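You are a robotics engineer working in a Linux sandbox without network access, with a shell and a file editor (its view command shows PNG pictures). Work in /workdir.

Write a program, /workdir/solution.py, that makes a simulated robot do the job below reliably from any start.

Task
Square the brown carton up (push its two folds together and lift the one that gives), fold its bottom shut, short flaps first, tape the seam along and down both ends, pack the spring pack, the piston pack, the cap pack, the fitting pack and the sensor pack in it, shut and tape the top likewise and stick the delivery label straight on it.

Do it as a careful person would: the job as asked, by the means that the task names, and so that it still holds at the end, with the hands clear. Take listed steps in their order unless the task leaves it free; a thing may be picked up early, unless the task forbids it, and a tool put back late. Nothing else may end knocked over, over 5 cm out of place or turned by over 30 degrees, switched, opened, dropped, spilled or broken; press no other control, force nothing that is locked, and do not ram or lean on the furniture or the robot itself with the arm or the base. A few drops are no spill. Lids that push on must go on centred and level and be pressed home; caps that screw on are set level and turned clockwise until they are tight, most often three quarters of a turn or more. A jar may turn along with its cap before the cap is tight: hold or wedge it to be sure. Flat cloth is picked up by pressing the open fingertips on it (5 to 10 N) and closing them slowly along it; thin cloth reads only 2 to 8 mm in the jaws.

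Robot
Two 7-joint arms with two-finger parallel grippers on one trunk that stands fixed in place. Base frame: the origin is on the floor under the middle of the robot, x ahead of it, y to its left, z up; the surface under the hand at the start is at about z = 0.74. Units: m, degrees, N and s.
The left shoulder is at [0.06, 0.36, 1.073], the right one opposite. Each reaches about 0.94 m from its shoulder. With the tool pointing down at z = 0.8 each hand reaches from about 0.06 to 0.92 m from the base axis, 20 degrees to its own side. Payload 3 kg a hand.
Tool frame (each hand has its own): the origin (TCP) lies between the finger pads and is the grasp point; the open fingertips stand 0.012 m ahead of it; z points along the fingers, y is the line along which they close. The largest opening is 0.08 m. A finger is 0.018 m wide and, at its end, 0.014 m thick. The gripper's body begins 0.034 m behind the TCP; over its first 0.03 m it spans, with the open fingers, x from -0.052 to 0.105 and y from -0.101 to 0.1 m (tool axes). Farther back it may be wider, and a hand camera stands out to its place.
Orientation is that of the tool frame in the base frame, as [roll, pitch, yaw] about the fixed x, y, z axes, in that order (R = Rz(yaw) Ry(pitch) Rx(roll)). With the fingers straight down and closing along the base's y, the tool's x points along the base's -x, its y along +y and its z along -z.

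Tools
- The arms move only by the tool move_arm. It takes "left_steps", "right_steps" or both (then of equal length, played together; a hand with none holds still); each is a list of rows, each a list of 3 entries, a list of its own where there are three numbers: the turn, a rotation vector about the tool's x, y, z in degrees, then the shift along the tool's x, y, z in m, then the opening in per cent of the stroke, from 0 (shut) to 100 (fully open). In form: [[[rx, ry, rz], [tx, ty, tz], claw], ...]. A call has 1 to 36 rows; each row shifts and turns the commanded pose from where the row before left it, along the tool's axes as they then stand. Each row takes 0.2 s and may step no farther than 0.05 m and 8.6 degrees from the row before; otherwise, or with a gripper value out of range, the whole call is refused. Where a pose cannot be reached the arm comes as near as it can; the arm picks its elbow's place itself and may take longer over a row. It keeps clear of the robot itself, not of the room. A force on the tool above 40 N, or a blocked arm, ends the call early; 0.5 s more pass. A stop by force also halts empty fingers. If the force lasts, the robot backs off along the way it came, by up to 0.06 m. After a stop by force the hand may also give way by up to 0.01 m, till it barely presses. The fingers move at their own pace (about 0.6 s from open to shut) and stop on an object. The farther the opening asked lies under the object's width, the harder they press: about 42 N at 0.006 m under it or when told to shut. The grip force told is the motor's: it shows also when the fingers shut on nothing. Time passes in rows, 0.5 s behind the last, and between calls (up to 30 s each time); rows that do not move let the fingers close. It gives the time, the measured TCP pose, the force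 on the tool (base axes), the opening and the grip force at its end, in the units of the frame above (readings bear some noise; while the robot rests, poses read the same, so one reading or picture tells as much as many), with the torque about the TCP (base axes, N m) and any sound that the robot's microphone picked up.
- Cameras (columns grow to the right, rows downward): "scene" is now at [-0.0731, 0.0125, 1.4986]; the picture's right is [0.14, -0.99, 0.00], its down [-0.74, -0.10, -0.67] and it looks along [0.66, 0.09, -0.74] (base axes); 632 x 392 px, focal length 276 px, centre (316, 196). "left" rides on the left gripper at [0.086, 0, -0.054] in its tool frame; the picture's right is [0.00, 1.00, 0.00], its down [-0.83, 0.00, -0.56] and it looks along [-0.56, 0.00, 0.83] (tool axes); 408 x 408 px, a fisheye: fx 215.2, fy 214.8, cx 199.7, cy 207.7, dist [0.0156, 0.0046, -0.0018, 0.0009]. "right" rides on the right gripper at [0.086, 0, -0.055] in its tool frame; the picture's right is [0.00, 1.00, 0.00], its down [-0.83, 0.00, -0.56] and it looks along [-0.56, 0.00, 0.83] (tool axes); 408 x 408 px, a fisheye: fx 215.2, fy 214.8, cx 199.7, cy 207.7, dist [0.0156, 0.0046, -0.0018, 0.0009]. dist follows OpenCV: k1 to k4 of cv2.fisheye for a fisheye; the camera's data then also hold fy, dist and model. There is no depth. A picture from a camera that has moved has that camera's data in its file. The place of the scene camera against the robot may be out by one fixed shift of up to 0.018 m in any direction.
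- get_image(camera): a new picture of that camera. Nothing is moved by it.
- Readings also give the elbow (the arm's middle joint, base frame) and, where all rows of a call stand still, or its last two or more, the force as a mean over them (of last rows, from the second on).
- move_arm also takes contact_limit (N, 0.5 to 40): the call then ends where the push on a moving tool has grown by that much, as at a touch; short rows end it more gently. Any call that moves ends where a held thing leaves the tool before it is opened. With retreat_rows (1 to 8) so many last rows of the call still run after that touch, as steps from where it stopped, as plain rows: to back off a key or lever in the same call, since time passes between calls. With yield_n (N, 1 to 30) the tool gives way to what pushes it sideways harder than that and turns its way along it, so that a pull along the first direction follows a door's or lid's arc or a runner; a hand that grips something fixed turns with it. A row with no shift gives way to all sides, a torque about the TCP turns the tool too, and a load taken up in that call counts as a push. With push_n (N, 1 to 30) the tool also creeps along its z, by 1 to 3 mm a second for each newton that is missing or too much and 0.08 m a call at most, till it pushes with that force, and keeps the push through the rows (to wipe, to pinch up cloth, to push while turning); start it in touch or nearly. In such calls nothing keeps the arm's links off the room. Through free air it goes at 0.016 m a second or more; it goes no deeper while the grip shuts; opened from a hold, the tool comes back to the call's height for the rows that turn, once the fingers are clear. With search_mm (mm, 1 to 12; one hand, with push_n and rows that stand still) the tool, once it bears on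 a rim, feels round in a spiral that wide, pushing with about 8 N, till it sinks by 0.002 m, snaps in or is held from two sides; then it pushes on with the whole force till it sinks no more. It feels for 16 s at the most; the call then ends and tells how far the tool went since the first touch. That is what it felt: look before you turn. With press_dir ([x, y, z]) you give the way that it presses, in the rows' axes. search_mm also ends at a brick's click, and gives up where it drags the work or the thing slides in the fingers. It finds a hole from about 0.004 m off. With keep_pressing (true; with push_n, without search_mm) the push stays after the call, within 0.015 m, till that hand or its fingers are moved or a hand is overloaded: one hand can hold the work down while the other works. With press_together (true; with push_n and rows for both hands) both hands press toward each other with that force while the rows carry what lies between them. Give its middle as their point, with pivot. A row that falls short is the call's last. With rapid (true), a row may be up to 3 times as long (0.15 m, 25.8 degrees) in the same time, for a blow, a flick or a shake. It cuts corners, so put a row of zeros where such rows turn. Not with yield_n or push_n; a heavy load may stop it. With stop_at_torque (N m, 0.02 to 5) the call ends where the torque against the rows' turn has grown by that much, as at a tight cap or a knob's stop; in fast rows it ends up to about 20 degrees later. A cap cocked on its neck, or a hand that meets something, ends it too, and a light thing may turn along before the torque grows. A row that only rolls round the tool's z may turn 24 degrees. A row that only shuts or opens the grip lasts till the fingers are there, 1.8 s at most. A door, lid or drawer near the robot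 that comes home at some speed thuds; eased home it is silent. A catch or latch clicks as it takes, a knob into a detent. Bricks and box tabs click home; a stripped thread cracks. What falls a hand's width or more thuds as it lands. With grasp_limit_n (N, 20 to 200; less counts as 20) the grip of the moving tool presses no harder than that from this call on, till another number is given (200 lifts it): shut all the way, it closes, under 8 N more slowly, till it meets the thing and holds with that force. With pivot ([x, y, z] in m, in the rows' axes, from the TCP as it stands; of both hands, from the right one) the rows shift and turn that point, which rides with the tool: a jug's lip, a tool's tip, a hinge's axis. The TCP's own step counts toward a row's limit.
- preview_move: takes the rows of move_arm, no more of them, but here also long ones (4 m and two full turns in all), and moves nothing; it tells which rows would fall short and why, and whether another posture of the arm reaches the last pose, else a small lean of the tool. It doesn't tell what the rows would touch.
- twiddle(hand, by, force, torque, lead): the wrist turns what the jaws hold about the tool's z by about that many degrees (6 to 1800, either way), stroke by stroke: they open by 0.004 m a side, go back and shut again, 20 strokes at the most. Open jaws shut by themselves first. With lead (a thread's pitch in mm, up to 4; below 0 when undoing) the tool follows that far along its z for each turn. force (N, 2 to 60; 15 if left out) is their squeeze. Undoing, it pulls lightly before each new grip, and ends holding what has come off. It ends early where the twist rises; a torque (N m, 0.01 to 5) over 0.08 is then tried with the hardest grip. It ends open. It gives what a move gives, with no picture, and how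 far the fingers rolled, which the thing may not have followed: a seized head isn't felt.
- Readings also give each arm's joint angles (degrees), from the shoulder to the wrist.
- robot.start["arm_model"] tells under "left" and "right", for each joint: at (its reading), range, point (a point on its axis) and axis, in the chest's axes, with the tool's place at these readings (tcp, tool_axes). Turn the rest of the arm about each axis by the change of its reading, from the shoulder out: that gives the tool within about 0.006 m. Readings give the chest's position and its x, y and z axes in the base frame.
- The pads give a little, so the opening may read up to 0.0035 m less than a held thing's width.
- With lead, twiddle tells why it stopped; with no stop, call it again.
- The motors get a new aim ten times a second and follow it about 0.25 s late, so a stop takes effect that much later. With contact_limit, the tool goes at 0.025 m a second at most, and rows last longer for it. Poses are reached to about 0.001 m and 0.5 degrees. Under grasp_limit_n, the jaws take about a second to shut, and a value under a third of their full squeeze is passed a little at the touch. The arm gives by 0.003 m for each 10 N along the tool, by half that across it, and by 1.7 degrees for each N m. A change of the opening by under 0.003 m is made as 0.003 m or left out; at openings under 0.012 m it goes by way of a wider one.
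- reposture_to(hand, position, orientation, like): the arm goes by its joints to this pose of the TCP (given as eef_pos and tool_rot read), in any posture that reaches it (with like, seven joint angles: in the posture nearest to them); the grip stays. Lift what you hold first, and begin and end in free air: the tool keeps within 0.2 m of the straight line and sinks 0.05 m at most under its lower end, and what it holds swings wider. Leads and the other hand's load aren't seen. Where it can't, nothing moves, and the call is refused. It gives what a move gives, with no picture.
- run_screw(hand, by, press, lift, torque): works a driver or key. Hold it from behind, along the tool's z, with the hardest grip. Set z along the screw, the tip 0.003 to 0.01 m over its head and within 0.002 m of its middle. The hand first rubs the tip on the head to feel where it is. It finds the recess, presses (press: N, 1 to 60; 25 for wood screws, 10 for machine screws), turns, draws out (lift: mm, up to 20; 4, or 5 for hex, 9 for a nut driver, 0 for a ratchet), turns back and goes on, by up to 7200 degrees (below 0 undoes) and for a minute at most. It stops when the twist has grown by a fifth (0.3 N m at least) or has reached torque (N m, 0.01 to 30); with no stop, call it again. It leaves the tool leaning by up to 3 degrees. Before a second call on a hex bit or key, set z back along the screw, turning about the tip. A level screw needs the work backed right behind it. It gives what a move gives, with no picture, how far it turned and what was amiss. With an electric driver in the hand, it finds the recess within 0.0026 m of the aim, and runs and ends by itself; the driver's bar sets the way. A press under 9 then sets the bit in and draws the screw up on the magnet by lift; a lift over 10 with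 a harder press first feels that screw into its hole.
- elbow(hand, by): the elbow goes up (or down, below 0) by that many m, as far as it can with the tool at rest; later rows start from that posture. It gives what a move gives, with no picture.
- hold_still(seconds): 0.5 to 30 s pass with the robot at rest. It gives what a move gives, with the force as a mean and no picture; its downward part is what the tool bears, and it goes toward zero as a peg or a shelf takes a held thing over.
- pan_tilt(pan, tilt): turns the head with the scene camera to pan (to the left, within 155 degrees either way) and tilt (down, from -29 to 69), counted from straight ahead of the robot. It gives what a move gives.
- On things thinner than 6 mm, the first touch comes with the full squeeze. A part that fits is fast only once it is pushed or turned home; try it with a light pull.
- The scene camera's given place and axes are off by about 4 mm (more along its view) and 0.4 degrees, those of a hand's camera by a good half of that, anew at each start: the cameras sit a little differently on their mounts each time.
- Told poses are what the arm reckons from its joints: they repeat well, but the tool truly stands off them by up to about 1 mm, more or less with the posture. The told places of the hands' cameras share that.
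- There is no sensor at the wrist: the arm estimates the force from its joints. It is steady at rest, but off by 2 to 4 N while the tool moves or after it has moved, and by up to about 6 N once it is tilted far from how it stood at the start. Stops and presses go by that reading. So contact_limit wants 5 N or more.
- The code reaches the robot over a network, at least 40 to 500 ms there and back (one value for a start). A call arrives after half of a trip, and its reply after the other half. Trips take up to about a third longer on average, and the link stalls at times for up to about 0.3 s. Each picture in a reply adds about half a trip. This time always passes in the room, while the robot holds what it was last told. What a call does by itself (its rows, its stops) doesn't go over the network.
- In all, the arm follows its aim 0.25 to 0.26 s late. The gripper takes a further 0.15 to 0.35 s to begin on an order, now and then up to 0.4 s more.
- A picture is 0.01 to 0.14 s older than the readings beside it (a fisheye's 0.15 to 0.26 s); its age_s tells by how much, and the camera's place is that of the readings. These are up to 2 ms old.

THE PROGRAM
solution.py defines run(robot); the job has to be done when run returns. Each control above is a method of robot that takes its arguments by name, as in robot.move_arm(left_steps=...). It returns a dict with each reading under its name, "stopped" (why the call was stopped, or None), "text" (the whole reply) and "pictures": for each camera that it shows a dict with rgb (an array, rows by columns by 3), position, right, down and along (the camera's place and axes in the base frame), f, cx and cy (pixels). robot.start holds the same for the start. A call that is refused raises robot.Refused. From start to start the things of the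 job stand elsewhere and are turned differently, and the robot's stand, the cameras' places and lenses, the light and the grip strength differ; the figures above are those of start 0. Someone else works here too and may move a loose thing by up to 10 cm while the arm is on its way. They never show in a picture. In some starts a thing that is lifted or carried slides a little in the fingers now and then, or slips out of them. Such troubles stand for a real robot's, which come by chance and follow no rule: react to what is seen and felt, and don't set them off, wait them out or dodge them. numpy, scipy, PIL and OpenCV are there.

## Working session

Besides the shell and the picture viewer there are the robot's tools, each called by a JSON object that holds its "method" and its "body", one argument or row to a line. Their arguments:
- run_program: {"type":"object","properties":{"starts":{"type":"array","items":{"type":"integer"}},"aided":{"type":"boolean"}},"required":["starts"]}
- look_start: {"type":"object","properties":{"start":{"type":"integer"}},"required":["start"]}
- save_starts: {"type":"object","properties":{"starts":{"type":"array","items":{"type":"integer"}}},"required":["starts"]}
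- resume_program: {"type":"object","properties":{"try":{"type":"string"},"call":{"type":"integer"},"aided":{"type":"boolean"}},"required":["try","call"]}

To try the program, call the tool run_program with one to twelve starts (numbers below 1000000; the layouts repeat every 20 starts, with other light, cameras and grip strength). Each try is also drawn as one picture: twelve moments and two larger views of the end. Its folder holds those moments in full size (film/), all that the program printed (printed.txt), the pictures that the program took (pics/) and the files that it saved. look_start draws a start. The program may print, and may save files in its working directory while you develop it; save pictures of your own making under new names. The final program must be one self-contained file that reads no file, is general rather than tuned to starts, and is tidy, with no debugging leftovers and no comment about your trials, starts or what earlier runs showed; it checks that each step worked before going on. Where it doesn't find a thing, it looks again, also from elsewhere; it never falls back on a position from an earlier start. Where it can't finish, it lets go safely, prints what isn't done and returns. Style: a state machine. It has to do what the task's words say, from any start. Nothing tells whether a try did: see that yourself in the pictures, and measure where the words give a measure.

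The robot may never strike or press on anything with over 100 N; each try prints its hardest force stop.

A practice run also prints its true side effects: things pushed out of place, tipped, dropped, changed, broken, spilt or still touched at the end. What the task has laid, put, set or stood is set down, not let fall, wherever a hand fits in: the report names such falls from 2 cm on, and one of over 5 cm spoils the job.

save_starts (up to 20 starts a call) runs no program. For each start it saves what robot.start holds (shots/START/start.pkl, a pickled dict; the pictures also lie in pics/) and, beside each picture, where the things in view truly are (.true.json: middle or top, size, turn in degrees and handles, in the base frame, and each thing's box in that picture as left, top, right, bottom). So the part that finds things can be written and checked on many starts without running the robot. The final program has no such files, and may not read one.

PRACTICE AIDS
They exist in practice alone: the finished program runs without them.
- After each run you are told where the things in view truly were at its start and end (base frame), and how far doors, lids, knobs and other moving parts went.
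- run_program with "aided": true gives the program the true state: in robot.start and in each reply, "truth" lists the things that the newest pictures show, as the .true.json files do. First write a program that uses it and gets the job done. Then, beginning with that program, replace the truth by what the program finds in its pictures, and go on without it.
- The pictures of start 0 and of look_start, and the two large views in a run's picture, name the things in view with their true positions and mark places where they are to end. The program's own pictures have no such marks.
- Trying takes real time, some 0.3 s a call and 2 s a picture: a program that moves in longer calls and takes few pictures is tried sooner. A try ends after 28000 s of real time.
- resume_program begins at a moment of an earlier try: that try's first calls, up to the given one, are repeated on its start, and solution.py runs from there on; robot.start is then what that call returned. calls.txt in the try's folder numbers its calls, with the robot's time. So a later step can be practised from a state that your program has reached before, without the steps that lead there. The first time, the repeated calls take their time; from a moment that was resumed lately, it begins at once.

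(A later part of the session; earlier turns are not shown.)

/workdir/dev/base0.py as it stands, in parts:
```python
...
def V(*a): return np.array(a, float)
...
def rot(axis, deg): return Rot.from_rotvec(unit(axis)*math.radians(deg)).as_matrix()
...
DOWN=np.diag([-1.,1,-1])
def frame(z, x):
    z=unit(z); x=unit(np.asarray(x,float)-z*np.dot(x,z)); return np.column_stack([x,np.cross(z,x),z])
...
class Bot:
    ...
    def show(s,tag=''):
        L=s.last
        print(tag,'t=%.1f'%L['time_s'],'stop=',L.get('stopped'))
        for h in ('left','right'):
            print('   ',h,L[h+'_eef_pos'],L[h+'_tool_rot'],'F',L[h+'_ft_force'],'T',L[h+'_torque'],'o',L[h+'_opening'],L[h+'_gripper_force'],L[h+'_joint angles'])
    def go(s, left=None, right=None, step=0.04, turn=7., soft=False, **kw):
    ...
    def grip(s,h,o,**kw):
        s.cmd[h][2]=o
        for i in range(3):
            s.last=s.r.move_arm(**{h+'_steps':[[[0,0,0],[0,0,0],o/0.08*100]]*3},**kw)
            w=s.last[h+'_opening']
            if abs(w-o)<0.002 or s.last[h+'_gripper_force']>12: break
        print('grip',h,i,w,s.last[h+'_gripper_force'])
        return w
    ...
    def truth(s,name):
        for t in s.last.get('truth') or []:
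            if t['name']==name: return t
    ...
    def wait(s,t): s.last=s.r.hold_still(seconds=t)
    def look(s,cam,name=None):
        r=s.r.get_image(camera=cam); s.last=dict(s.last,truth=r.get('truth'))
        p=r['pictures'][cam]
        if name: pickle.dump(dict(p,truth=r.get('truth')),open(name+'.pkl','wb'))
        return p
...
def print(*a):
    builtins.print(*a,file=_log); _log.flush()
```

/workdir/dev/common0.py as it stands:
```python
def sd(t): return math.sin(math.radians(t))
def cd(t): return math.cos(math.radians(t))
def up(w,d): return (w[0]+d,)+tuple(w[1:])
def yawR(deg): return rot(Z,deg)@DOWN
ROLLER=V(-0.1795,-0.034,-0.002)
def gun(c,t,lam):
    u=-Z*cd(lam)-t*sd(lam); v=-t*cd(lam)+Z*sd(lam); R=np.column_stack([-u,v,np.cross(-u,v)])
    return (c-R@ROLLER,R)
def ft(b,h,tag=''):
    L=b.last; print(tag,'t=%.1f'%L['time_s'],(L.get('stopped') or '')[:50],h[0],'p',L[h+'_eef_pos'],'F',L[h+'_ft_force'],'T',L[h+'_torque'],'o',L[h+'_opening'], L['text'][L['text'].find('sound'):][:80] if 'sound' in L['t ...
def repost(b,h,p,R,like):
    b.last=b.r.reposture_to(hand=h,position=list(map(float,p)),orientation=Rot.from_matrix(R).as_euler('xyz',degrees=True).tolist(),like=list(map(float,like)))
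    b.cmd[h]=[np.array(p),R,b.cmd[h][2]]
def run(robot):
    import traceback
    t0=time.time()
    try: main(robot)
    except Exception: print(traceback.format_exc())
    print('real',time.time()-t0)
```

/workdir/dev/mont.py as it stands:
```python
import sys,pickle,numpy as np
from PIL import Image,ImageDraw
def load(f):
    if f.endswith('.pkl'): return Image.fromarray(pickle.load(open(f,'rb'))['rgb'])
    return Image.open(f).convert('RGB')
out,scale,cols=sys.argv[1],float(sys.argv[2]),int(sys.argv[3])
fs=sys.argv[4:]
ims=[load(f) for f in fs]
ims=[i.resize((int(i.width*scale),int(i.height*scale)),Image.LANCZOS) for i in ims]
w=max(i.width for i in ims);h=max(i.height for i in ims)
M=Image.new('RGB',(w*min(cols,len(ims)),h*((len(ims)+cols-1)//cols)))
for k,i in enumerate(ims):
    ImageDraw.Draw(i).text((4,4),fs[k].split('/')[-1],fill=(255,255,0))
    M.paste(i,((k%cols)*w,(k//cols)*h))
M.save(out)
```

{"method": "resume_program", "body": {
  "try": "runs/013_start0",
  "call": 16,
  "aided": true
}}

```text
start 0: the program ran to its end; ended at 86 s after 28 calls; force stops 0; side effects: sp gun is still touched; picture: runs/015_start0/film.png
truly, at the start (base frame, m): brown carton middle [0.575, -0.09, 0.742], turned -90.0 degrees; spring pack middle [0.46, 0.203, 0.756], turned -167.0 degrees; brown carton inside top [0.53, -0.09, 0.823], turned -90.0 degrees; piston pack middle [0.478, 0.272, 0.755], turned -2.0 degrees; cap pack middle [0.558, 0.215, 0.761], turned -88.0 degrees; fitting pack middle [0.587, 0.091, 0.755], turned -95.0 degrees; sensor pack middle [0.688, 0.087, 0.758], turned -177.0 degrees; delivery label middle [0.665, 0.215, 0.815], turned -90.0 degrees; brown carton back wall middle [0.575, -0.25, 0.751], turned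 to 178.0 degrees (shut 90.0, open 0.0); brown carton back bottom flap middle [0.484, -0.25, 0.751], turned to 0.0 degrees (shut 90.0, open 0.0); brown carton front bottom flap middle [0.484, -0.09, 0.742], turned to 0.0 degrees (shut 90.0, open 0.0); label feeder middle [0.691, 0.215, 0.777], turned -90.0 degrees; brown carton back top flap middle [0.666, -0.25, 0.751], turned to 0.0 degrees (shut 90.0, open 0.0); brown carton left bottom flap middle [0.488, -0.05, 0.748], turned to 0.0 degrees (shut 90.0, open 0.0); brown carton left wall middle [0.575, -0.05, 0.748], turned to 2.0 degrees (shut 90.0, open 0.0); brown carton front top flap middle [0.666, -0.09, 0.742], turned to 0.0 degrees (shut 90.0, open 0.0)
truly, at the end (base frame, m): spring pack middle [0.46, 0.203, 0.756], turned -167.0 degrees; brown carton inside top [0.53, -0.09, 0.823], turned -90.0 degrees; piston pack middle [0.478, 0.272, 0.755], turned -2.0 degrees; cap pack middle [0.558, 0.215, 0.761], turned -88.0 degrees; fitting pack middle [0.587, 0.091, 0.755], turned -95.0 degrees; sensor pack middle [0.688, 0.087, 0.758], turned -177.0 degrees; red tape gun middle [0.678, -0.401, 0.997], turned 2.0 degrees; brown carton back wall middle [0.575, -0.25, 0.751], turned to 178.0 degrees (shut 90.0, open 0.0); brown carton back bottom flap middle [0.484, -0.25, 0.751], turned to 0.3 degrees (shut 90.0, open 0.0); brown carton left wall middle [0.575, -0.05, 0.748], turned to 2.0 degrees (shut 90.0, open 0.0); brown carton front bottom flap middle [0.484, -0.09, 0.742], turned to 0.1 degrees (shut 90.0, open 0.0); brown carton back top flap middle [0.666, -0.25, 0.751], turned to 0.3 degrees (shut 90.0, open 0.0); brown carton front top flap middle [0.666, -0.09, 0.742], turned to 0.0 degrees (shut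 90.0, open 0.0); brown carton left bottom flap middle [0.488, -0.05, 0.748], turned to 0.2 degrees (shut 90.0, open 0.0); brown carton left top flap middle [0.662, -0.05, 0.748], turned to 0.3 degrees (shut 90.0, open 0.0); carton leaflet middle [0.909, -0.17, 0.873], turned -90.0 degrees
truly, parts that move: brown carton back wall turns from 90 (shut) to 0 (open) degrees: 178 at the start, 178 to 178 on the way, 178 at the end; brown carton back bottom flap turns from 90 (shut) to 0 (open) degrees: 0 at the start, 0 to 0.3 on the way, 0.3 at the end; brown carton front bottom flap turns from 90 (shut) to 0 (open) degrees: 0 at the start, 0 to 0.1 on the way, 0.1 at the end; brown carton back top flap turns from 90 (shut) to 0 (open) degrees: 0 at the start, 0 to 0.5 on the way, 0.3 at the end; brown carton left bottom flap turns from 90 (shut) to 0 (open) degrees: 0 at the start, 0 to 0.2 on the way, 0.2 at the end; brown carton left wall turns from 90 (shut) to 0 (open) degrees: 2 at the start, 2 to 2 on the way, 2 at the end; brown carton front top flap turns from 90 (shut) to 0 (open) degrees: 0 at the start, 0 to 0.1 on the way, 0 at the end; brown carton left top flap turns from 90 (shut) to 0 (open) degrees: 0 at the start, 0 to 0.5 on the way, 0.3 at the end
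```

```bash
cd /workdir && R=$(./last); cut -c1-200 $R/log.txt; python dev/mont.py v/a.png 1.5 3 $R/l?.pkl
```

```text
touch t=33.3 stopped in row 5 (right hand): the force on the to r p [0.6429, -0.0478, 0.944] F [-0.5, -1.6, -4.6] T [0.27, 0.06, 0.09] o 0.0218 
[ 0.64088998 -0.05074944  0.75433224]
press t=34.4  r p [0.6435, -0.0484, 0.9439] F [-1.4, -2.4, 9.7] T [-0.07, 0.15, 0.0] o 0.0218 
rolled t=37.3  r p [0.5245, -0.048, 0.9435] F [0.8, -1.2, 7.8] T [0.32, -0.25, 0.02] o 0.0218 
{'name': 'red tape gun', 'centre': [0.548, -0.051, 0.91], 'size': [0.307, 0.125, 0.058], 'yaw': 1.0, 'tilt': 90, 'foot_top_z': [0.748, 1.073], 'handles': [[0.515, -0.051, 0.999]]}
lifted t=38.9  r p [0.5225, -0.0491, 0.9777] F [-1.1, -1.3, -6.9] T [0.22, 0.02, -0.26] o 0.0218 
touch t=43.0 stopped in row 5 (right hand): the force on the to r p [0.6629, -0.1685, 0.9463] F [-1.8, -1.0, -4.5] T [0.1, -0.04, -0.1] o 0.0218 
[ 0.65995223 -0.17050515  0.75463216]
press t=44.3  r p [0.6627, -0.1681, 0.9459] F [-2.5, -1.7, 15.3] T [-0.14, 0.18, -0.07] o 0.0218 
rolled t=47.3  r p [0.5437, -0.1681, 0.9462] F [1.2, -1.6, 17.8] T [0.23, -0.49, -0.12] o 0.0218 
{'name': 'red tape gun', 'centre': [0.568, -0.171, 0.913], 'size': [0.307, 0.125, 0.058], 'yaw': 1.0, 'tilt': 90, 'foot_top_z': [0.75, 1.076], 'handles': [[0.532, -0.171, 1.002]]}
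lifted t=48.9  r p [0.5417, -0.1686, 0.9769] F [-1.3, -2.5, -6.7] T [0.37, 0.0, -0.14] o 0.0218 
touch t=53.2 stopped in row 5 (right hand): the force on the to r p [0.7266, -0.238, 0.9111] F [-1.3, -2.4, -4.1] T [0.28, 0.06, -0.12] o 0.0218 
[ 0.61786929 -0.23940714  0.75428071]
press t=54.5  r p [0.7247, -0.237, 0.907] F [-0.2, -2.8, 6.1] T [0.17, 0.95, -0.06] o 0.0223 
rolled t=57.1  r p [0.6243, -0.2368, 0.9041] F [0.0, -2.2, 4.6] T [0.29, 0.96, -0.06] o 0.0226 
{'name': 'red tape gun', 'centre': [0.622, -0.24, 0.864], 'size': [0.307, 0.125, 0.058], 'yaw': 179.0, 'tilt': 91, 'foot_top_z': [0.699, 1.029], 'handles': [[0.652, -0.241, 0.954]]}
lifted t=58.6  r p [0.6236, -0.2373, 0.9405] F [-1.0, -2.9, -7.1] T [0.35, -0.03, 0.0] o 0.0218 
touch t=62.9 stopped in row 5 (right hand): the force on the to r p [0.5408, -0.3079, 0.9435] F [-1.2, -2.1, -4.6] T [0.14, -0.13, -0.06] o 0.0218 
[ 0.54101358 -0.31127356  0.75382865]
press t=64.0  r p [0.5444, -0.3095, 0.9428] F [-2.5, -2.6, 16.0] T [0.16, 0.01, -0.14] o 0.0218 
rolled t=67.0  r p [0.6635, -0.3088, 0.9427] F [-4.3, -2.1, 11.0] T [0.34, 0.3, -0.12] o 0.0218 
{'name': 'red tape gun', 'centre': [0.687, -0.311, 0.909], 'size': [0.307, 0.125, 0.058], 'yaw': 5.0, 'tilt': 91, 'foot_top_z': [0.747, 1.071], 'handles': [[0.654, -0.313, 0.998]]}
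lifted t=68.7  r p [0.663, -0.3091, 0.9758] F [-1.1, -1.4, -6.5] T [0.19, 0.0, -0.14] o 0.0218 
touch t=73.3 stopped in row 6 (right hand): the force on the to r p [0.5533, -0.1071, 0.8913] F [-1.1, -1.8, -4.9] T [0.08, -0.18, -0.07] o 0.0218 
[ 0.68353872 -0.10914926  0.75118315]
press t=74.5  r p [0.5564, -0.1063, 0.8858] F [-1.8, -1.2, 5.6] T [-0.1, -1.34, -0.14] o 0.0223 
rolled t=77.2  r p [0.4567, -0.1071, 0.8862] F [1.2, -1.6, 3.0] T [0.13, -1.11, -0.02] o 0.0224 
{'name': 'red tape gun', 'centre': [0.497, -0.11, 0.881], 'size': [0.307, 0.125, 0.058], 'yaw': 0.0, 'tilt': 90, 'foot_top_z': [0.748, 1.015], 'handles': [[0.408, -0.11, 0.916]]}
lifted t=78.8  r p [0.4564, -0.1077, 0.9231] F [-0.9, -2.3, -6.7] T [0.41, 0.07, -0.12] o 0.0218 
real 106.58997750282288
```

View /workdir/v/a.png

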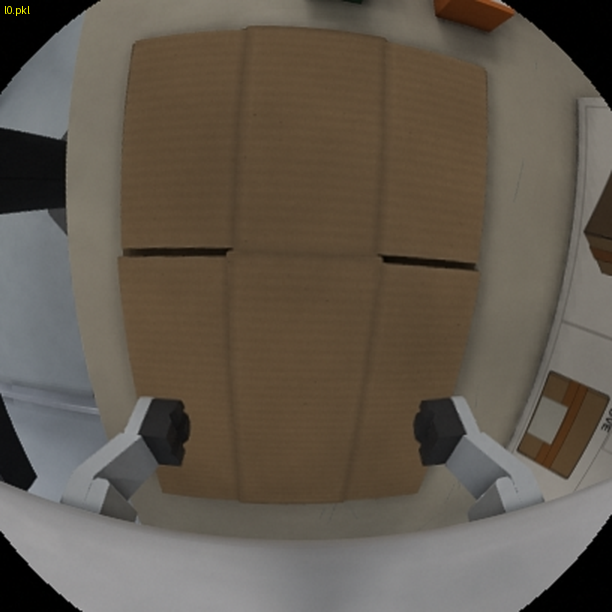

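```bash
cd /workdir
cat >> dev/common0.py <<'E'
def turn(w,o,M):
    return (o+M@(w[0]-o),M@w[1])+tuple(w[2:])
def T(b,n):
    return b.truth('brown carton'+(' '+n if n else ''))
def allang(b,tag):
    out=[]
    for t in b.last.get('truth') or []:
        if 'now' in t: out.append('%s=%g'%(t['name'][13:].replace(' flap','').replace('bottom','B').replace('top','T').replace(' ','_'),t['now']))
        elif t['name']=='brown carton': out.append('C=%s yaw %g tilt %g'%(t['centre'],t['yaw'],t['tilt']))
    print(tag,'t=%.1f'%b.last['time_s'],'FL',b.last['left_ft_force'],'FR',b.last['right_ft_force'],' '.join(sorted(out)))
E
cat > dev/ex5.py <<'E'
a=V(cd(-85),sd(-85),0); bb=np.cross(Z,a)
RO=frame(-Z,a)
def nest(c,t,da=0,dz=0):
    corner=c+a*(0.12+0.16*cd(t)+0.0035*sd(t))+Z*(0.007+0.16*sd(t))
    return (corner-a*da-dz*Z-RO@V(-0.009,0,0.012),RO,0.045)
def main(robot):
    b=Bot(robot)
    c=V(0.562,-0.123,0.74)
    b.go(right=[nest(c,t,0,0.02) for t in (80,72,64,56,50)]+[up(nest(c,50),0.04*a+0.03*Z),(V(0.55,-0.42,1.05),DOWN,0.08)]); b.look('scene','s0'); allang(b,'released')
    th=T(b,'left wall')['now']; c=V(*T(b,'')['centre'][:2],0.74)
    g=c+a*(0.16*cd(th)-0.07)+Z*(0.00525+0.16*sd(th))-bb*0.1105
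    R=frame(bb*cd(15)+a*sd(15),-a)
    b.go(left=[(g-0.08*bb+0.06*Z,R,0.04),(g-0.05*bb,R),(g,R)]); b.show(); b.look('left','l0')
    b.grip('left',0); allang(b,'pinched')
    b.go(left=(g+0.03*Z,R),step=0.015); b.wait(0.5); b.look('scene','s1'); allang(b,'lifted'); ft(b,'left')
    M=rot(-a,90); M2=rot(Z,85)@M
    end=V(0.61+0.039-0.07,-0.13+0.07,0.74+0.241)
    b.go(left=[(g+0.13*Z,rot(-a,25)@R),(g+0.17*Z+0.06*bb,rot(-a,60)@R),(g+0.18*Z+0.13*bb,M@R),(end+0.09*Z,M2@R),(end+0.02*Z,M2@R)]); b.wait(0.5); b.look('scene','s2'); allang(b,'hanging'); ft(b,'left')
    b.go(left=(end,M2@R),step=0.007); b.look('scene','s3'); allang(b,'stood'); b.show()
    print(b.last['truth'])
E
cat dev/base0.py dev/common0.py dev/ex5.py > solution.py
```

```text
(no output)
```

{"method": "resume_program", "body": {
  "try": "runs/010_start13",
  "call": 33,
  "aided": true
}}

```text
start 13: the program ran to its end; ended at 54 s after 2 calls; force stops 0; side effects: none; picture: runs/016_start13/film.png
truly, at the start (base frame, m): brown carton middle [0.536, -0.172, 0.742], turned -85.0 degrees; spring pack middle [0.488, 0.286, 0.756], turned 34.0 degrees; brown carton inside top [0.492, -0.176, 0.823], turned -85.0 degrees; piston pack middle [0.543, 0.091, 0.755], turned 63.0 degrees; cap pack middle [0.629, 0.245, 0.761], turned 54.0 degrees; fitting pack middle [0.634, 0.141, 0.755], turned 30.0 degrees; sensor pack middle [0.735, 0.003, 0.758], turned -82.0 degrees; delivery label middle [0.75, 0.157, 0.815], turned -95.0 degrees; brown carton left wall middle [0.532, -0.132, 0.748], turned to 2.0 degrees (shut 90.0, open 0.0); brown carton left bottom flap middle [0.445, -0.141, 0.748], turned to 0.0 degrees (shut 90.0, open 0.0); brown carton front bottom flap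 middle [0.445, -0.181, 0.742], turned to 0.0 degrees (shut 90.0, open 0.0); brown carton left top flap middle [0.62, -0.124, 0.748], turned to 0.0 degrees (shut 90.0, open 0.0); brown carton back wall middle [0.552, -0.331, 0.751], turned to 178.0 degrees (shut 90.0, open 0.0); brown carton back bottom flap middle [0.461, -0.34, 0.751], turned to 0.0 degrees (shut 90.0, open 0.0); brown carton front top flap middle [0.627, -0.163, 0.742], turned to 0.0 degrees (shut 90.0, open 0.0); label feeder middle [0.775, 0.155, 0.777], turned -95.0 degrees
truly, at the end (base frame, m): spring pack middle [0.488, 0.286, 0.756], turned 34.0 degrees; brown carton inside top [0.516, -0.109, 0.823], turned -85.0 degrees; piston pack middle [0.58, 0.36, 0.755], turned 0.0 degrees; cap pack middle [0.629, 0.245, 0.761], turned 54.0 degrees; fitting pack middle [0.634, 0.141, 0.755], turned 30.0 degrees; sensor pack middle [0.735, 0.003, 0.758], turned -82.0 degrees; delivery label middle [0.75, 0.157, 0.815], turned -95.0 degrees; brown carton back wall middle [0.573, -0.24, 0.83], turned to 148.0 degrees (shut 90.0, open 0.0); brown carton back bottom flap middle [0.482, -0.249, 0.83], turned to 0.0 degrees (shut 90.0, open 0.0); brown carton right wall middle [0.578, -0.293, 0.785], turned to 32.0 degrees (shut 90.0, open 0.0); brown carton right bottom flap middle [0.491, -0.301, 0.784], turned to -0.0 degrees (shut 90.0, open 0.0); brown carton left wall middle [0.556, -0.052, 0.788], turned to 32.0 degrees (shut 90.0, open 0.0); label feeder middle [0.775, 0.155, 0.777], turned -95.0 degrees; brown carton back top flap middle [0.664, -0.232, 0.83], turned to 0.0 degrees (shut 90.0, open 0.0); brown carton left bottom flap middle [0.469, -0.06, 0.788], turned to 0.0 degrees (shut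 90.0, open 0.0); brown carton left top flap middle [0.643, -0.044, 0.788], turned to 0.0 degrees (shut 90.0, open 0.0)
truly, parts that move: brown carton left wall turns from 90 (shut) to 0 (open) degrees: 2 at the start, 2 to 85.1 on the way, 32 at the end; brown carton left bottom flap turns from 90 (shut) to 0 (open) degrees: 0 at the start, 0 to 0 on the way, 0 at the end; brown carton front bottom flap turns from 90 (shut) to 0 (open) degrees: 0 at the start, 0 to 0.1 on the way, 0.1 at the end; brown carton left top flap turns from 90 (shut) to 0 (open) degrees: 0 at the start, 0 to 0 on the way, 0 at the end; brown carton back wall turns from 90 (shut) to 0 (open) degrees: 178 at the start, 94.9 to 178 on the way, 148 at the end; brown carton back bottom flap turns from 90 (shut) to 0 (open) degrees: 0 at the start, 0 to 0 on the way, 0 at the end; brown carton front top flap turns from 90 (shut) to 0 (open) degrees: 0 at the start, 0 to 0.1 on the way, 0.1 at the end; brown carton right wall turns from 90 (shut) to 0 (open) degrees: 85.1 at the start, 32 to 85.1 on the way, 32 at the end
```

```bash
cd /workdir && R=$(./last); cut -c1-3000 $R/log.txt; python dev/mont.py v/a.png 1.0 2 $R/s?.pkl
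```

```text
released t=53.8 FL [1.1, 1.2, 0.4] FR [1.0, -1.0, -0.3] back_B=0 back_T=0 back_wall=148 left_B=0 left_T=0 left_wall=32 right_B=-0 right_wall=32
Traceback (most recent call last):
  File "solution.py", line 114, in run
    try: main(robot)
         ~~~~^^^^^^^
  File "solution.py", line 136, in main
    th=T(b,'left wall')['now']; c=V(*T(b,'')['centre'][:2],0.74)
                                     ~~~~~~~^^^^^^^^^^
TypeError: 'NoneType' object is not subscriptable

real 9.129485130310059
```

View /workdir/v/a.png

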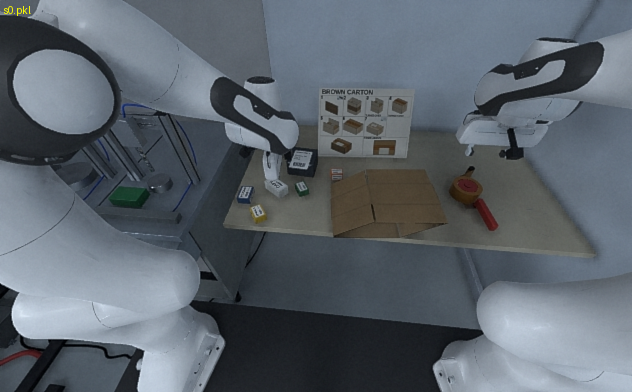

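```bash
cd /workdir
sed -n 1,22p runs/010_start13/calls.txt | cut -c1-60 | tr '\n' ';'; sed -n '/^def run/,$p' runs/010_start13/solution.py | head -40
```

```text
1 3.4 s move_arm;2 5.2 s move_arm;3 9.0 s move_arm;4 10.6 s move_arm;5 11.8 s move_arm;6 15.1 s move_arm;7 15.2 s get_image;8 16.4 s move_arm;9 17.7 s move_arm;10 18.6 s move_arm;11 20.4 s move_arm;12 21.6 s move_arm;13 24.8 s move_arm;14 26.6 s move_arm;15 27.4 s move_arm;16 28.2 s move_arm;17 29.1 s move_arm;18 29.9 s move_arm;19 30.7 s move_arm;20 31.5 s move_arm;21 32.3 s move_arm;22 33.1 s move_arm;def run(robot):
    b=Bot(robot); t0=time.time()
    move_pack(b,(0.543,0.091),63,0.05,(0.58,0.36),0)
    c=V(0.536,-0.172,0.74)
    b.go(left=tip(c-a*0.25+0.2*Z,RR,0.045),right=tip(c+a*0.08+0.1*Z,yawR(5),0.07)); b.look('scene')
    b.go(right=tip(c+a*0.08+0.018*Z,yawR(5))); b.go(right=tip(c+a*0.08+0.0*Z,yawR(5)),step=0.003,contact_limit=6)
    p=b.pose('right')[0]-0.004*Z
    b.go(right=(p,None)); b.angles('pressed'); 
    b.go(right=(p-0.04*a+0.03*bb,None),step=0.01); b.angles('drag')
    b.go(right=(p-0.04*a+0.03*bb+0.1*Z,None))
    t=b.truth('brown carton'); c=V(*t['centre'][:2],0.74); print(c)
    b.go(left=up(left(c,2),0.12*Z-0.005*a),right=up(nest(c,2,-0.006,0.009),0.1*Z))
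    b.go(left=up(left(c,2),-0.005*a),right=nest(c,2,-0.006,0.009),step=0.02); b.angles('down')
    for t,d in ((2,0.0),(2,0.008),(3,0.012),(4,0.015),(5,0.016),(6,0.016),(8,0.016),(14,0.014)):
        b.go(right=nest(c,t,d,0.009),left=left(c,2)); b.angles('squeeze %g %g'%(t,d))
    for t0_,t1 in ((14,30),(30,50),(50,70),(70,80),(80,90)):
        ts=np.arange(t0_+2,t1+1,2)
        b.go(right=[nest(c,t,np.interp(t,[14,50],[0.012,0.002]),np.interp(t,[50,80],[0.009,0.03])) for t in ts],left=[left(c,t) for t in ts]); b.angles('lift %d'%t1)
    b.look('scene','s1'); b.show()
    b.go(right=nest(c,90,0,0.065),step=0.004,contact_limit=6); b.angles('seat'); b.show()
    dz=c[2]+0.167-(b.pose('right')[0][2]-0.012); print('dz',dz)
    b.go(right=nest(c,90,0,dz+0.002)); b.angles('seated')
    b.go(left=up(left(c,90),-0.03*a)); b.angles('left off')
    b.go(left=up(left(c,90),-0.15*a+0.2*Z)); b.angles('left away')
    b.look('scene','s2')
    print('real',time.time()-t0)
```

```bash
cd /workdir && cat > dev/ex5.py <<'E'
a=V(cd(-84),sd(-84),0); bb=np.cross(Z,a)
RR=frame(-Z,-a)
def corner(c,t): return c+a*(0.12+0.16*cd(t)+0.0035*sd(t))+Z*(0.007+0.16*sd(t))
def nest(c,t,da=0,g=0.002,ro=10,o=0.06):
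    y=-a*cd(ro)+Z*sd(ro); z=-Z*cd(ro)-a*sd(ro); R=np.column_stack([np.cross(y,z),y,z])
    d=o*sd(ro)-g
    s=max(-max(d-0.0035*(1+cd(t)),0)*sd(ro)/cd(ro),-d*cd(t)/sd(t)) if t<125 else 0.006
    E=corner(c,t)+a*(s-da)-Z*d
    return (E-R@V(0,-o/2,0.0125),R,o)
def left(c,t):
    e=c-a*(0.12+0.001+0.0035*sd(t)+max(0,0.036-0.055*cd(t)/max(sd(t),0.01)))+0.0015*Z
    return (e-RR@V(-0.009,0,0.012),RR,0.045)
def main(robot):
    b=Bot(robot)
    c=V(0.562,-0.138,0.74)
    b.go(left=up(left(c,2),0.12*Z-0.005*a),right=up(nest(c,2,-0.006),0.1*Z)); b.look('scene')
    b.go(left=up(left(c,2),-0.005*a),right=nest(c,2,-0.006),step=0.02); allang(b,'down')
    for t,d in ((2,0.008),(3,0.012),(4,0.015),(5,0.016),(6,0.016),(8,0.016),(14,0.014)):
        b.go(right=nest(c,t,d),left=left(c,2)); allang(b,'squeeze %g %g'%(t,d))
    for t0_,t1 in ((14,30),(30,50),(50,60),(60,70),(70,80),(80,90)):
        ts=np.arange(t0_+2,t1+1,2)
        b.go(right=[nest(c,t,np.interp(t,[14,50],[0.012,0.005]),np.interp(t,[80,90],[0.002,-0.004])) for t in ts],left=[left(c,t) for t in ts]); allang(b,'lift %d'%t1)
    b.look('scene','s0')
    b.go(left=up(left(c,90),-0.03*a)); allang(b,'left off')
    b.go(left=up(left(c,90),-0.2*a+0.25*Z))
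    cc=lambda t: c+a*np.interp(t,[120,170],[0,0.16])
    for t0_,t1 in ((90,105),(105,120),(120,135),(135,150),(150,165),(165,174)):
        ts=np.arange(t0_+3,t1+1,3)
        b.go(right=[nest(cc(t),t,0.002,np.interp(t,[90,120],[-0.004,-0.002]),np.interp(t,[120,150],[10,4]),np.interp(t,[120,150],[0.06,0.06])) for t in ts]); allang(b,'over %d'%t1)
        if t1 in (135,174): b.look('scene','s%d'%t1)
    cc=lambda t: c+a*np.interp(t,[120,170],[0.06,0.16])
    for t0_,t1 in ((174,150),(150,135),(135,120),(120,105),(105,90)):
        ts=np.arange(t0_-3,t1-1,-3)
        b.go(right=[nest(cc(t),t,-0.01,0.0,4) for t in ts]); allang(b,'back %d'%t1)
    b.go(right=up(nest(cc(90),90,-0.01,0,4),0.1*Z+0.1*a)); b.look('scene','s2'); allang(b,'released')
E
cat dev/base0.py dev/common0.py dev/ex5.py > solution.py
cat >> /dev/null; sed -i "s/        if 'now' in t: out.append/        if 'now' in t and (abs(t['now'])<0.6 or t['name'].endswith('back wall')): pass\n        elif 'now' in t: out.append/" dev/common0.py; cat dev/base0.py dev/common0.py dev/ex5.py > solution.py
```

```text
(no output)
```

{"method": "resume_program", "body": {
  "try": "runs/010_start13",
  "call": 12,
  "aided": true
}}

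```text
start 13: the program ran to its end; ended at 38 s after 13 calls; force stops 1, the hardest at 40 N; side effects: none; picture: runs/017_start13/film.png
truly, at the start (base frame, m): brown carton middle [0.536, -0.172, 0.742], turned -85.0 degrees; spring pack middle [0.488, 0.286, 0.756], turned 34.0 degrees; brown carton inside top [0.492, -0.176, 0.823], turned -85.0 degrees; piston pack middle [0.543, 0.091, 0.755], turned 63.0 degrees; cap pack middle [0.629, 0.245, 0.761], turned 54.0 degrees; fitting pack middle [0.634, 0.141, 0.755], turned 30.0 degrees; sensor pack middle [0.735, 0.003, 0.758], turned -82.0 degrees; delivery label middle [0.75, 0.157, 0.815], turned -95.0 degrees; brown carton left wall middle [0.532, -0.132, 0.748], turned to 2.0 degrees (shut 90.0, open 0.0); brown carton left bottom flap middle [0.445, -0.141, 0.748], turned to 0.0 degrees (shut 90.0, open 0.0); brown carton front bottom flap middle [0.445, -0.181, 0.742], turned to 0.0 degrees (shut 90.0, open 0.0); brown carton left top flap middle [0.62, -0.124, 0.748], turned to 0.0 degrees (shut 90.0, open 0.0); brown carton back wall middle [0.552, -0.331, 0.751], turned to 178.0 degrees (shut 90.0, open 0.0); brown carton back bottom flap middle [0.461, -0.34, 0.751], turned to 0.0 degrees (shut 90.0, open 0.0); brown carton front top flap middle [0.627, -0.163, 0.742], turned to 0.0 degrees (shut 90.0, open 0.0); label feeder middle [0.775, 0.155, 0.777], turned -95.0 degrees
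truly, at the end (base frame, m): brown carton middle [0.56, -0.121, 0.742], turned -84.0 degrees; spring pack middle [0.488, 0.286, 0.756], turned 34.0 degrees; brown carton inside top [0.515, -0.126, 0.824], turned -84.0 degrees; piston pack middle [0.58, 0.36, 0.755], turned 0.0 degrees; cap pack middle [0.629, 0.245, 0.761], turned 54.0 degrees; fitting pack middle [0.634, 0.141, 0.755], turned 30.0 degrees; sensor pack middle [0.735, 0.003, 0.758], turned -82.0 degrees; delivery label middle [0.75, 0.157, 0.815], turned -95.0 degrees; brown carton left wall middle [0.555, -0.082, 0.748], turned to 2.0 degrees (shut 90.0, open 0.0); brown carton left top flap middle [0.642, -0.072, 0.748], turned to 0.1 degrees (shut 90.0, open 0.0); brown carton left bottom flap middle [0.468, -0.091, 0.748], turned to 0.2 degrees (shut 90.0, open 0.0); brown carton back wall middle [0.578, -0.28, 0.751], turned to 178.0 degrees (shut 90.0, open 0.0); brown carton front top flap middle [0.65, -0.111, 0.742], turned to 0.0 degrees (shut 90.0, open 0.0); brown carton front bottom flap middle [0.469, -0.132, 0.742], turned to 0.0 degrees (shut 90.0, open 0.0); brown carton back top flap middle [0.668, -0.27, 0.751], turned to 0.3 degrees (shut 90.0, open 0.0); brown carton back bottom flap middle [0.487, -0.291, 0.751], turned to 0.5 degrees (shut 90.0, open 0.0)
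truly, parts that move: brown carton left wall turns from 90 (shut) to 0 (open) degrees: 2 at the start, 2 to 2 on the way, 2 at the end; brown carton left bottom flap turns from 90 (shut) to 0 (open) degrees: 0 at the start, 0 to 0.2 on the way, 0.2 at the end; brown carton front bottom flap turns from 90 (shut) to 0 (open) degrees: 0 at the start, 0 to 0.1 on the way, 0 at the end; brown carton left top flap turns from 90 (shut) to 0 (open) degrees: 0 at the start, 0 to 0.1 on the way, 0.1 at the end; brown carton back wall turns from 90 (shut) to 0 (open) degrees: 178 at the start, 178 to 178 on the way, 178 at the end; brown carton back bottom flap turns from 90 (shut) to 0 (open) degrees: 0 at the start, 0 to 0.5 on the way, 0.5 at the end; brown carton front top flap turns from 90 (shut) to 0 (open) degrees: 0 at the start, 0 to 0.1 on the way, 0 at the end; brown carton back top flap turns from 90 (shut) to 0 (open) degrees: 0 at the start, 0 to 0.3 on the way, 0.3 at the end
```

```bash
cd /workdir && R=$(./last); cut -c1-200 $R/log.txt; python dev/mont.py v/a.png 1.0 2 $R/s*.pkl
```

```text
down t=26.7 FL [0.6, 2.0, -0.4] FR [1.9, -1.6, 0.4] C=[0.562, -0.138, 0.742] yaw -84 tilt 0 left_wall=2
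squeeze 2 0.008 t=27.5 FL [-0.3, 6.7, 1.6] FR [1.4, -7.8, 0.7] C=[0.561, -0.134, 0.742] yaw -84 tilt 0 left_wall=2
squeeze 3 0.012 t=28.3 FL [-0.3, 10.3, 1.6] FR [2.2, -10.9, -1.9] C=[0.561, -0.132, 0.743] yaw -84 tilt 1 left_wall=2
squeeze 4 0.015 t=29.1 FL [-0.4, 12.5, 0.4] FR [2.5, -13.0, -0.2] C=[0.56, -0.131, 0.744] yaw -84 tilt 1 left_wall=2
squeeze 5 0.016 t=30.4 FL [-0.6, 14.1, 0.9] FR [1.6, -14.2, -0.3] C=[0.56, -0.131, 0.745] yaw -84 tilt 1 left_wall=2
squeeze 6 0.016 t=31.2 FL [-0.7, 14.0, 0.5] FR [1.2, -13.6, -0.4] C=[0.56, -0.131, 0.745] yaw -84 tilt 2 left_wall=2
squeeze 8 0.016 t=32.1 FL [-0.6, 14.6, 1.1] FR [1.8, -14.7, -0.3] C=[0.56, -0.13, 0.747] yaw -84 tilt 3 left_wall=2
squeeze 14 0.014 t=32.9 FL [-0.7, 14.2, 0.0] FR [2.4, -15.3, 0.2] C=[0.56, -0.13, 0.752] yaw -84 tilt 5 left_wall=2
lift 30 t=35.1 FL [1.2, 16.3, 1.8] FR [3.4, -20.4, 2.3] C=[0.56, -0.127, 0.765] yaw -84 tilt 11 left_wall=2
STOP t=38.1 stop= stopped in row 10 (right hand): the force on the tool passed its limit at 40 N (the readings are from after the stop); the commanded pose is now the measured one
    left [0.5499, 0.0077, 0.7529] [179.9, -1.1, 96.3] F [0.3, 0.5, 0.7] T [-0.08, 0.33, -0.11] o 0.0448 0.1 [14.4, 42.8, 20.7, 111.1, -28.8, 31.9, -28.7]
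    right [0.5869, -0.3455, 0.8869] [172.6, 0.6, -174.8] F [0.2, -0.2, 0.0] T [-0.18, 0.01, 0.01] o 0.0749 0.1 [-3.1, 13.2, 3.4, 131.9, 11.4, 35.5, -14.3]
STOP t=38.1 stopped in row 10 (right hand): the force on the tool passed FL [0.3, 0.5, 0.7] FR [0.2, -0.2, 0.0] C=[0.56, -0.121, 0.742] yaw -84 tilt 0 back_B=0.5 left_wall=2
Traceback (most recent call last):
  File "solution.py", line 114, in run
    try: main(robot)
         ~~~~^^^^^^^
  File "solution.py", line 149, in main
    b.go(right=[nest(c,t,np.interp(t,[14,50],[0.012,0.005]),np.interp(t,[80,90],[0.002,-0.004])) for t in ts],left=[left(c,t) for t in ts]); allang(b,'lift %d'%t1)
    ~~~~^^^^^^^^^^^^^^^^^^^^^^^^^^^^^^^^^^^^^^^^^^^^^^^^^^^^^^^^^^^^^^^^^^^^^^^^^^^^^^^^^^^^^^^^^^^^^^^^^^^^^^^^^^^^^^^^^^^^^^^^^^^^^^^^^^^
  File "solution.py", line 61, in go
    s.show('STOP'); s.angles('STOP'); s.look('scene','sstop'); raise RuntimeError(s.last['stopped'])
                                                               ^^^^^^^^^^^^^^^^^^^^^^^^^^^^^^^^^^^^^
RuntimeError: stopped in row 10 (right hand): the force on the tool passed its limit at 40 N (the readings are from after the stop); the commanded pose is now the measured one

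real 33.1871223449707
```

View /workdir/v/a.png

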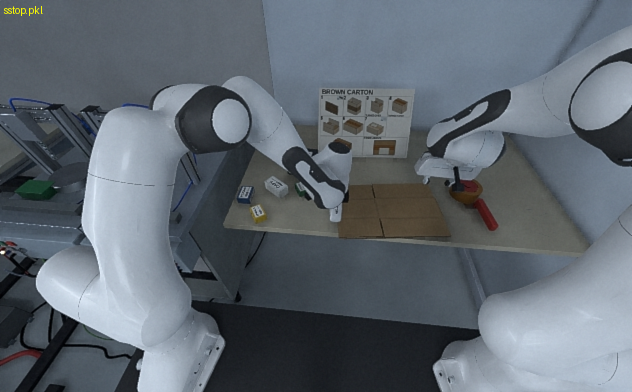

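```bash
cd /workdir
python - <<'E'
s=open('/workdir/dev/ex5.py').read()
i=s.index("def main"); j=s.index("    b.look('scene','s0')")
s=s[:i]+'''RO=frame(-Z,a)
def side(c,t,da=0,dz=0.009): return (corner(c,t)-a*da-dz*Z-RO@V(-0.009,0,0.012),RO,0.045)
def main(robot):
    b=Bot(robot)
    c=V(0.562,-0.138,0.74)
    b.go(left=up(left(c,2),0.12*Z-0.005*a),right=up(side(c,2,-0.006),0.1*Z)); b.look('scene')
    b.go(left=up(left(c,2),-0.005*a),right=side(c,2,-0.006),step=0.02); allang(b,'down')
    for t,d in ((2,0.015),(2,0.026),(2.5,0.026),(3,0.026),(4,0.026),(6,0.026),(10,0.022),(20,0.014),(30,0.008),(45,0.005),(30,0),(15,0),(10,-0.01)):
        b.go(right=side(c,t,d),left=left(c,2),step=0.008); allang(b,'squeeze %g %g'%(t,d))
    b.go(right=[up(side(c,10,-0.02),0.08*Z),up(nest(c,10,-0.02),0.08*Z),nest(c,10,-0.02,0.012,15),nest(c,10,0,0.012,15)]); allang(b,'nest')
    for t0_,t1 in ((10,30),(30,50),(50,60),(60,70),(70,80),(80,90)):
        ts=np.arange(t0_+2,t1+1,2)
        b.go(right=[nest(c,t,0.005,np.interp(t,[10,40,80,90],[0.012,0.004,0.002,-0.004]),15) for t in ts],left=[left(c,t) for t in ts]); allang(b,'lift %d'%t1)
'''+s[j:].replace("[120,150],[10,4]","[110,150],[15,4]")
open('/workdir/dev/ex5.py','w').write(s)
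E
cat dev/base0.py dev/common0.py dev/ex5.py > solution.py
```

```text
(no output)
```

{"method": "resume_program", "body": {
  "try": "runs/010_start13",
  "call": 12,
  "aided": true
}}

```text
start 13: the program ran to its end; ended at 71 s after 32 calls; force stops 1, the hardest at 49 N; side effects: sp carton back is still touched; picture: runs/018_start13/film.png
truly, at the start (base frame, m): brown carton middle [0.536, -0.172, 0.742], turned -85.0 degrees; spring pack middle [0.488, 0.286, 0.756], turned 34.0 degrees; brown carton inside top [0.492, -0.176, 0.823], turned -85.0 degrees; piston pack middle [0.543, 0.091, 0.755], turned 63.0 degrees; cap pack middle [0.629, 0.245, 0.761], turned 54.0 degrees; fitting pack middle [0.634, 0.141, 0.755], turned 30.0 degrees; sensor pack middle [0.735, 0.003, 0.758], turned -82.0 degrees; delivery label middle [0.75, 0.157, 0.815], turned -95.0 degrees; brown carton left wall middle [0.532, -0.132, 0.748], turned to 2.0 degrees (shut 90.0, open 0.0); brown carton left bottom flap middle [0.445, -0.141, 0.748], turned to 0.0 degrees (shut 90.0, open 0.0); brown carton front bottom flap middle [0.445, -0.181, 0.742], turned to 0.0 degrees (shut 90.0, open 0.0); brown carton left top flap middle [0.62, -0.124, 0.748], turned to 0.0 degrees (shut 90.0, open 0.0); brown carton back wall middle [0.552, -0.331, 0.751], turned to 178.0 degrees (shut 90.0, open 0.0); brown carton back bottom flap middle [0.461, -0.34, 0.751], turned to 0.0 degrees (shut 90.0, open 0.0); brown carton front top flap middle [0.627, -0.163, 0.742], turned to 0.0 degrees (shut 90.0, open 0.0); label feeder middle [0.775, 0.155, 0.777], turned -95.0 degrees
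truly, at the end (base frame, m): brown carton middle [0.57, -0.184, 0.742], turned -84.0 degrees; spring pack middle [0.488, 0.286, 0.756], turned 34.0 degrees; brown carton inside top [0.526, -0.189, 0.823], turned -84.0 degrees; piston pack middle [0.58, 0.36, 0.755], turned 0.0 degrees; cap pack middle [0.629, 0.245, 0.761], turned 54.0 degrees; fitting pack middle [0.634, 0.141, 0.755], turned 30.0 degrees; sensor pack middle [0.735, 0.003, 0.758], turned -82.0 degrees; delivery label middle [0.75, 0.157, 0.815], turned -95.0 degrees; brown carton right wall middle [0.577, -0.248, 0.801], turned to 135.0 degrees (shut 90.0, open 0.0); brown carton back wall middle [0.558, -0.071, 0.858], turned to 45.0 degrees (shut 90.0, open 0.0); brown carton right top flap middle [0.664, -0.239, 0.801], turned to -0.0 degrees (shut 90.0, open 0.0); brown carton right bottom flap middle [0.49, -0.258, 0.801], turned to -0.0 degrees (shut 90.0, open 0.0); brown carton back top flap middle [0.649, -0.061, 0.858], turned to 0.0 degrees (shut 90.0, open 0.0); brown carton back bottom flap middle [0.467, -0.081, 0.858], turned to 0.0 degrees (shut 90.0, open 0.0); brown carton front top flap middle [0.661, -0.174, 0.742], turned to 0.3 degrees (shut 90.0, open 0.0); brown carton front bottom flap middle [0.479, -0.194, 0.742], turned to 0.1 degrees (shut 90.0, open 0.0)
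truly, parts that move: brown carton left wall turns from 90 (shut) to 0 (open) degrees: 2 at the start, 2 to 135 on the way, 135 at the end; brown carton left bottom flap turns from 90 (shut) to 0 (open) degrees: 0 at the start, 0 to 0 on the way, 0 at the end; brown carton front bottom flap turns from 90 (shut) to 0 (open) degrees: 0 at the start, 0 to 0.1 on the way, 0.1 at the end; brown carton left top flap turns from 90 (shut) to 0 (open) degrees: 0 at the start, 0 to 0 on the way, 0 at the end; brown carton back wall turns from 90 (shut) to 0 (open) degrees: 178 at the start, 45 to 178 on the way, 45 at the end; brown carton back bottom flap turns from 90 (shut) to 0 (open) degrees: 0 at the start, 0 to 0 on the way, 0 at the end; brown carton front top flap turns from 90 (shut) to 0 (open) degrees: 0 at the start, 0 to 0.3 on the way, 0.3 at the end; brown carton back top flap turns from 90 (shut) to 0 (open) degrees: 0 at the start, 0 to 0 on the way, 0 at the end
```

```bash
cd /workdir && R=$(./last); cut -c1-200 $R/log.txt; python dev/mont.py v/a.png 1.0 2 $R/s*.pkl
```

```text
down t=27.1 FL [1.2, 2.1, -0.6] FR [0.9, -0.2, 0.0] C=[0.562, -0.138, 0.742] yaw -84 tilt 0 left_wall=2
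squeeze 2 0.015 t=28.3 FL [-1.6, 14.7, 4.1] FR [3.3, -17.7, -1.4] C=[0.561, -0.131, 0.742] yaw -84 tilt 0 left_wall=2
squeeze 2 0.026 t=29.4 FL [-4.4, 25.5, 7.1] FR [4.7, -29.4, 1.3] C=[0.562, -0.126, 0.742] yaw -84 tilt 0 left_wall=2.5
squeeze 2.5 0.026 t=30.2 FL [-4.1, 25.5, 6.6] FR [4.8, -28.6, 0.5] C=[0.562, -0.126, 0.742] yaw -84 tilt 0 left_wall=2.6
squeeze 3 0.026 t=31.0 FL [-3.9, 25.4, 6.4] FR [4.9, -27.9, -0.1] C=[0.562, -0.126, 0.742] yaw -84 tilt 0 left_wall=3.4
squeeze 4 0.026 t=31.8 FL [-4.0, 25.8, 6.5] FR [5.4, -27.0, 0.5] C=[0.562, -0.125, 0.742] yaw -84 tilt 0 left_wall=4.6
squeeze 6 0.026 t=32.6 FL [-3.8, 25.6, 5.9] FR [4.8, -25.9, 0.8] C=[0.562, -0.125, 0.742] yaw -84 tilt 0 left_wall=6.4
squeeze 10 0.022 t=33.6 FL [-2.4, 24.2, 5.6] FR [5.5, -20.9, 0.1] C=[0.562, -0.126, 0.742] yaw -84 tilt 0 left_wall=10.9
squeeze 20 0.014 t=35.1 FL [0.2, 15.7, 3.0] FR [3.2, -13.9, 1.3] C=[0.562, -0.131, 0.742] yaw -84 tilt 0 left_wall=21
squeeze 30 0.008 t=36.5 FL [0.5, 9.2, 0.7] FR [1.4, -8.8, 0.7] C=[0.562, -0.134, 0.742] yaw -84 tilt 0 left_wall=30.6
squeeze 45 0.005 t=38.1 FL [0.3, 7.1, -1.8] FR [1.6, -5.4, 2.5] C=[0.561, -0.136, 0.742] yaw -84 tilt 0 left_wall=45.4
squeeze 30 0 t=39.9 FL [0.5, 2.9, -1.3] FR [1.3, -1.4, 1.8] C=[0.561, -0.138, 0.742] yaw -84 tilt 0 left_wall=29.3
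squeeze 15 0 t=41.8 FL [0.8, 2.1, -0.9] FR [1.8, -0.5, 0.7] C=[0.561, -0.137, 0.742] yaw -84 tilt 0 left_wall=12.4
squeeze 10 -0.01 t=43.0 FL [0.9, 2.1, -0.9] FR [2.0, -1.8, -0.1] C=[0.561, -0.137, 0.742] yaw -84 tilt 0 left_wall=12.4
nest t=47.5 FL [0.7, 1.4, 0.2] FR [0.1, -1.5, -2.0] C=[0.561, -0.138, 0.742] yaw -84 tilt 0 left_wall=11.9
lift 30 t=50.1 FL [0.1, 4.4, 0.4] FR [3.2, -6.9, 1.7] C=[0.561, -0.135, 0.742] yaw -84 tilt 0 left_wall=28.7
lift 50 t=52.7 FL [0.4, 6.9, -0.8] FR [1.6, -7.2, 4.9] C=[0.562, -0.134, 0.742] yaw -84 tilt 0 left_wall=47.7
lift 60 t=54.3 FL [-0.3, 10.2, 4.4] FR [0.7, -12.4, 5.7] C=[0.562, -0.134, 0.742] yaw -84 tilt 0 left_wall=57
lift 70 t=56.0 FL [-3.1, 8.9, 12.1] FR [1.3, -13.4, 8.0] C=[0.562, -0.134, 0.742] yaw -84 tilt 0 left_wall=67.3
lift 80 t=57.6 FL [-1.3, 12.3, 12.6] FR [-0.1, -12.2, 13.8] C=[0.562, -0.134, 0.742] yaw -84 tilt 0 left_wall=77.6
lift 90 t=59.2 FL [-0.9, 14.1, 9.3] FR [-6.6, -9.2, 30.2] C=[0.562, -0.134, 0.742] yaw -84 tilt 0 left_wall=87.2
left off t=61.0 FL [1.6, -0.5, -0.1] FR [-5.0, -4.7, 29.6] C=[0.562, -0.134, 0.742] yaw -84 tilt 0 left_wall=88.4 right_wall=88.4
over 105 t=65.6 FL [0.5, 0.8, -2.1] FR [-4.2, 2.7, 32.8] C=[0.562, -0.134, 0.742] yaw -84 tilt 0 left_wall=101.9 right_wall=101.9
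over 120 t=67.2 FL [1.6, -0.3, -0.4] FR [1.4, 0.3, 0.6] C=[0.564, -0.154, 0.742] yaw -84 tilt 0 left_wall=125.3 right_wall=125.3
over 135 t=68.8 FL [1.6, -0.3, -0.4] FR [1.0, -0.6, 1.1] C=[0.568, -0.181, 0.742] yaw -84 tilt 0 left_wall=135 right_wall=135
STOP t=70.5 stop= stopped in row 5 (right hand): the force on the tool passed its limit at 49 N (the readings are from after the stop); the commanded pose is now the measured one
    left [0.5244, 0.2298, 1.003] [-179.9, -0.1, 96.1] F [0.5, 1.4, -0.2] T [-0.03, 0.14, -0.15] o 0.0448 0.0 [-15.8, -7.1, 31.2, 136.4, 4.7, 49.9, -71.7]
    right [0.5691, -0.1753, 0.8672] [172.0, 0.8, -173.4] F [-0.3, 1.0, 1.2] T [-0.09, -0.02, 0.0] o 0.0739 1.1 [6.4, 17.3, 12.3, 130.9, 8.0, 30.0, 4.6]
STOP t=70.5 stopped in row 5 (right hand): the force on the tool passed  FL [0.5, 1.4, -0.2] FR [-0.3, 1.0, 1.2] C=[0.569, -0.179, 0.742] yaw -84 tilt 0 right_wall=135
Traceback (most recent call last):
  File "solution.py", line 114, in run
    try: main(robot)
         ~~~~^^^^^^^
  File "solution.py", line 159, in main
    b.go(right=[nest(cc(t),t,0.002,np.interp(t,[90,120],[-0.004,-0.002]),np.interp(t,[110,150],[15,4]),np.interp(t,[120,150],[0.06,0.06])) for t in ts]); allang(b,'over %d'%t1)
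    ~~~~^^^^^^^^^^^^^^^^^^^^^^^^^^^^^^^^^^^^^^^^^^^^^^^^^^^^^^^^^^^^^^^^^^^^^^^^^^^^^^^^^^^^^^^^^^^^^^^^^^^^^^^^^^^^^^^^^^^^^^^^^^^^^^^^^^^^^^^^^^^^^^^^
  File "solution.py", line 61, in go
    s.show('STOP'); s.angles('STOP'); s.look('scene','sstop'); raise RuntimeError(s.last['stopped'])
                                                               ^^^^^^^^^^^^^^^^^^^^^^^^^^^^^^^^^^^^^
RuntimeError: stopped in row 5 (right hand): the force on the tool passed its limit at 49 N (the readings are from after the stop); the commanded pose is now the measured one

real 95.26695609092712
```

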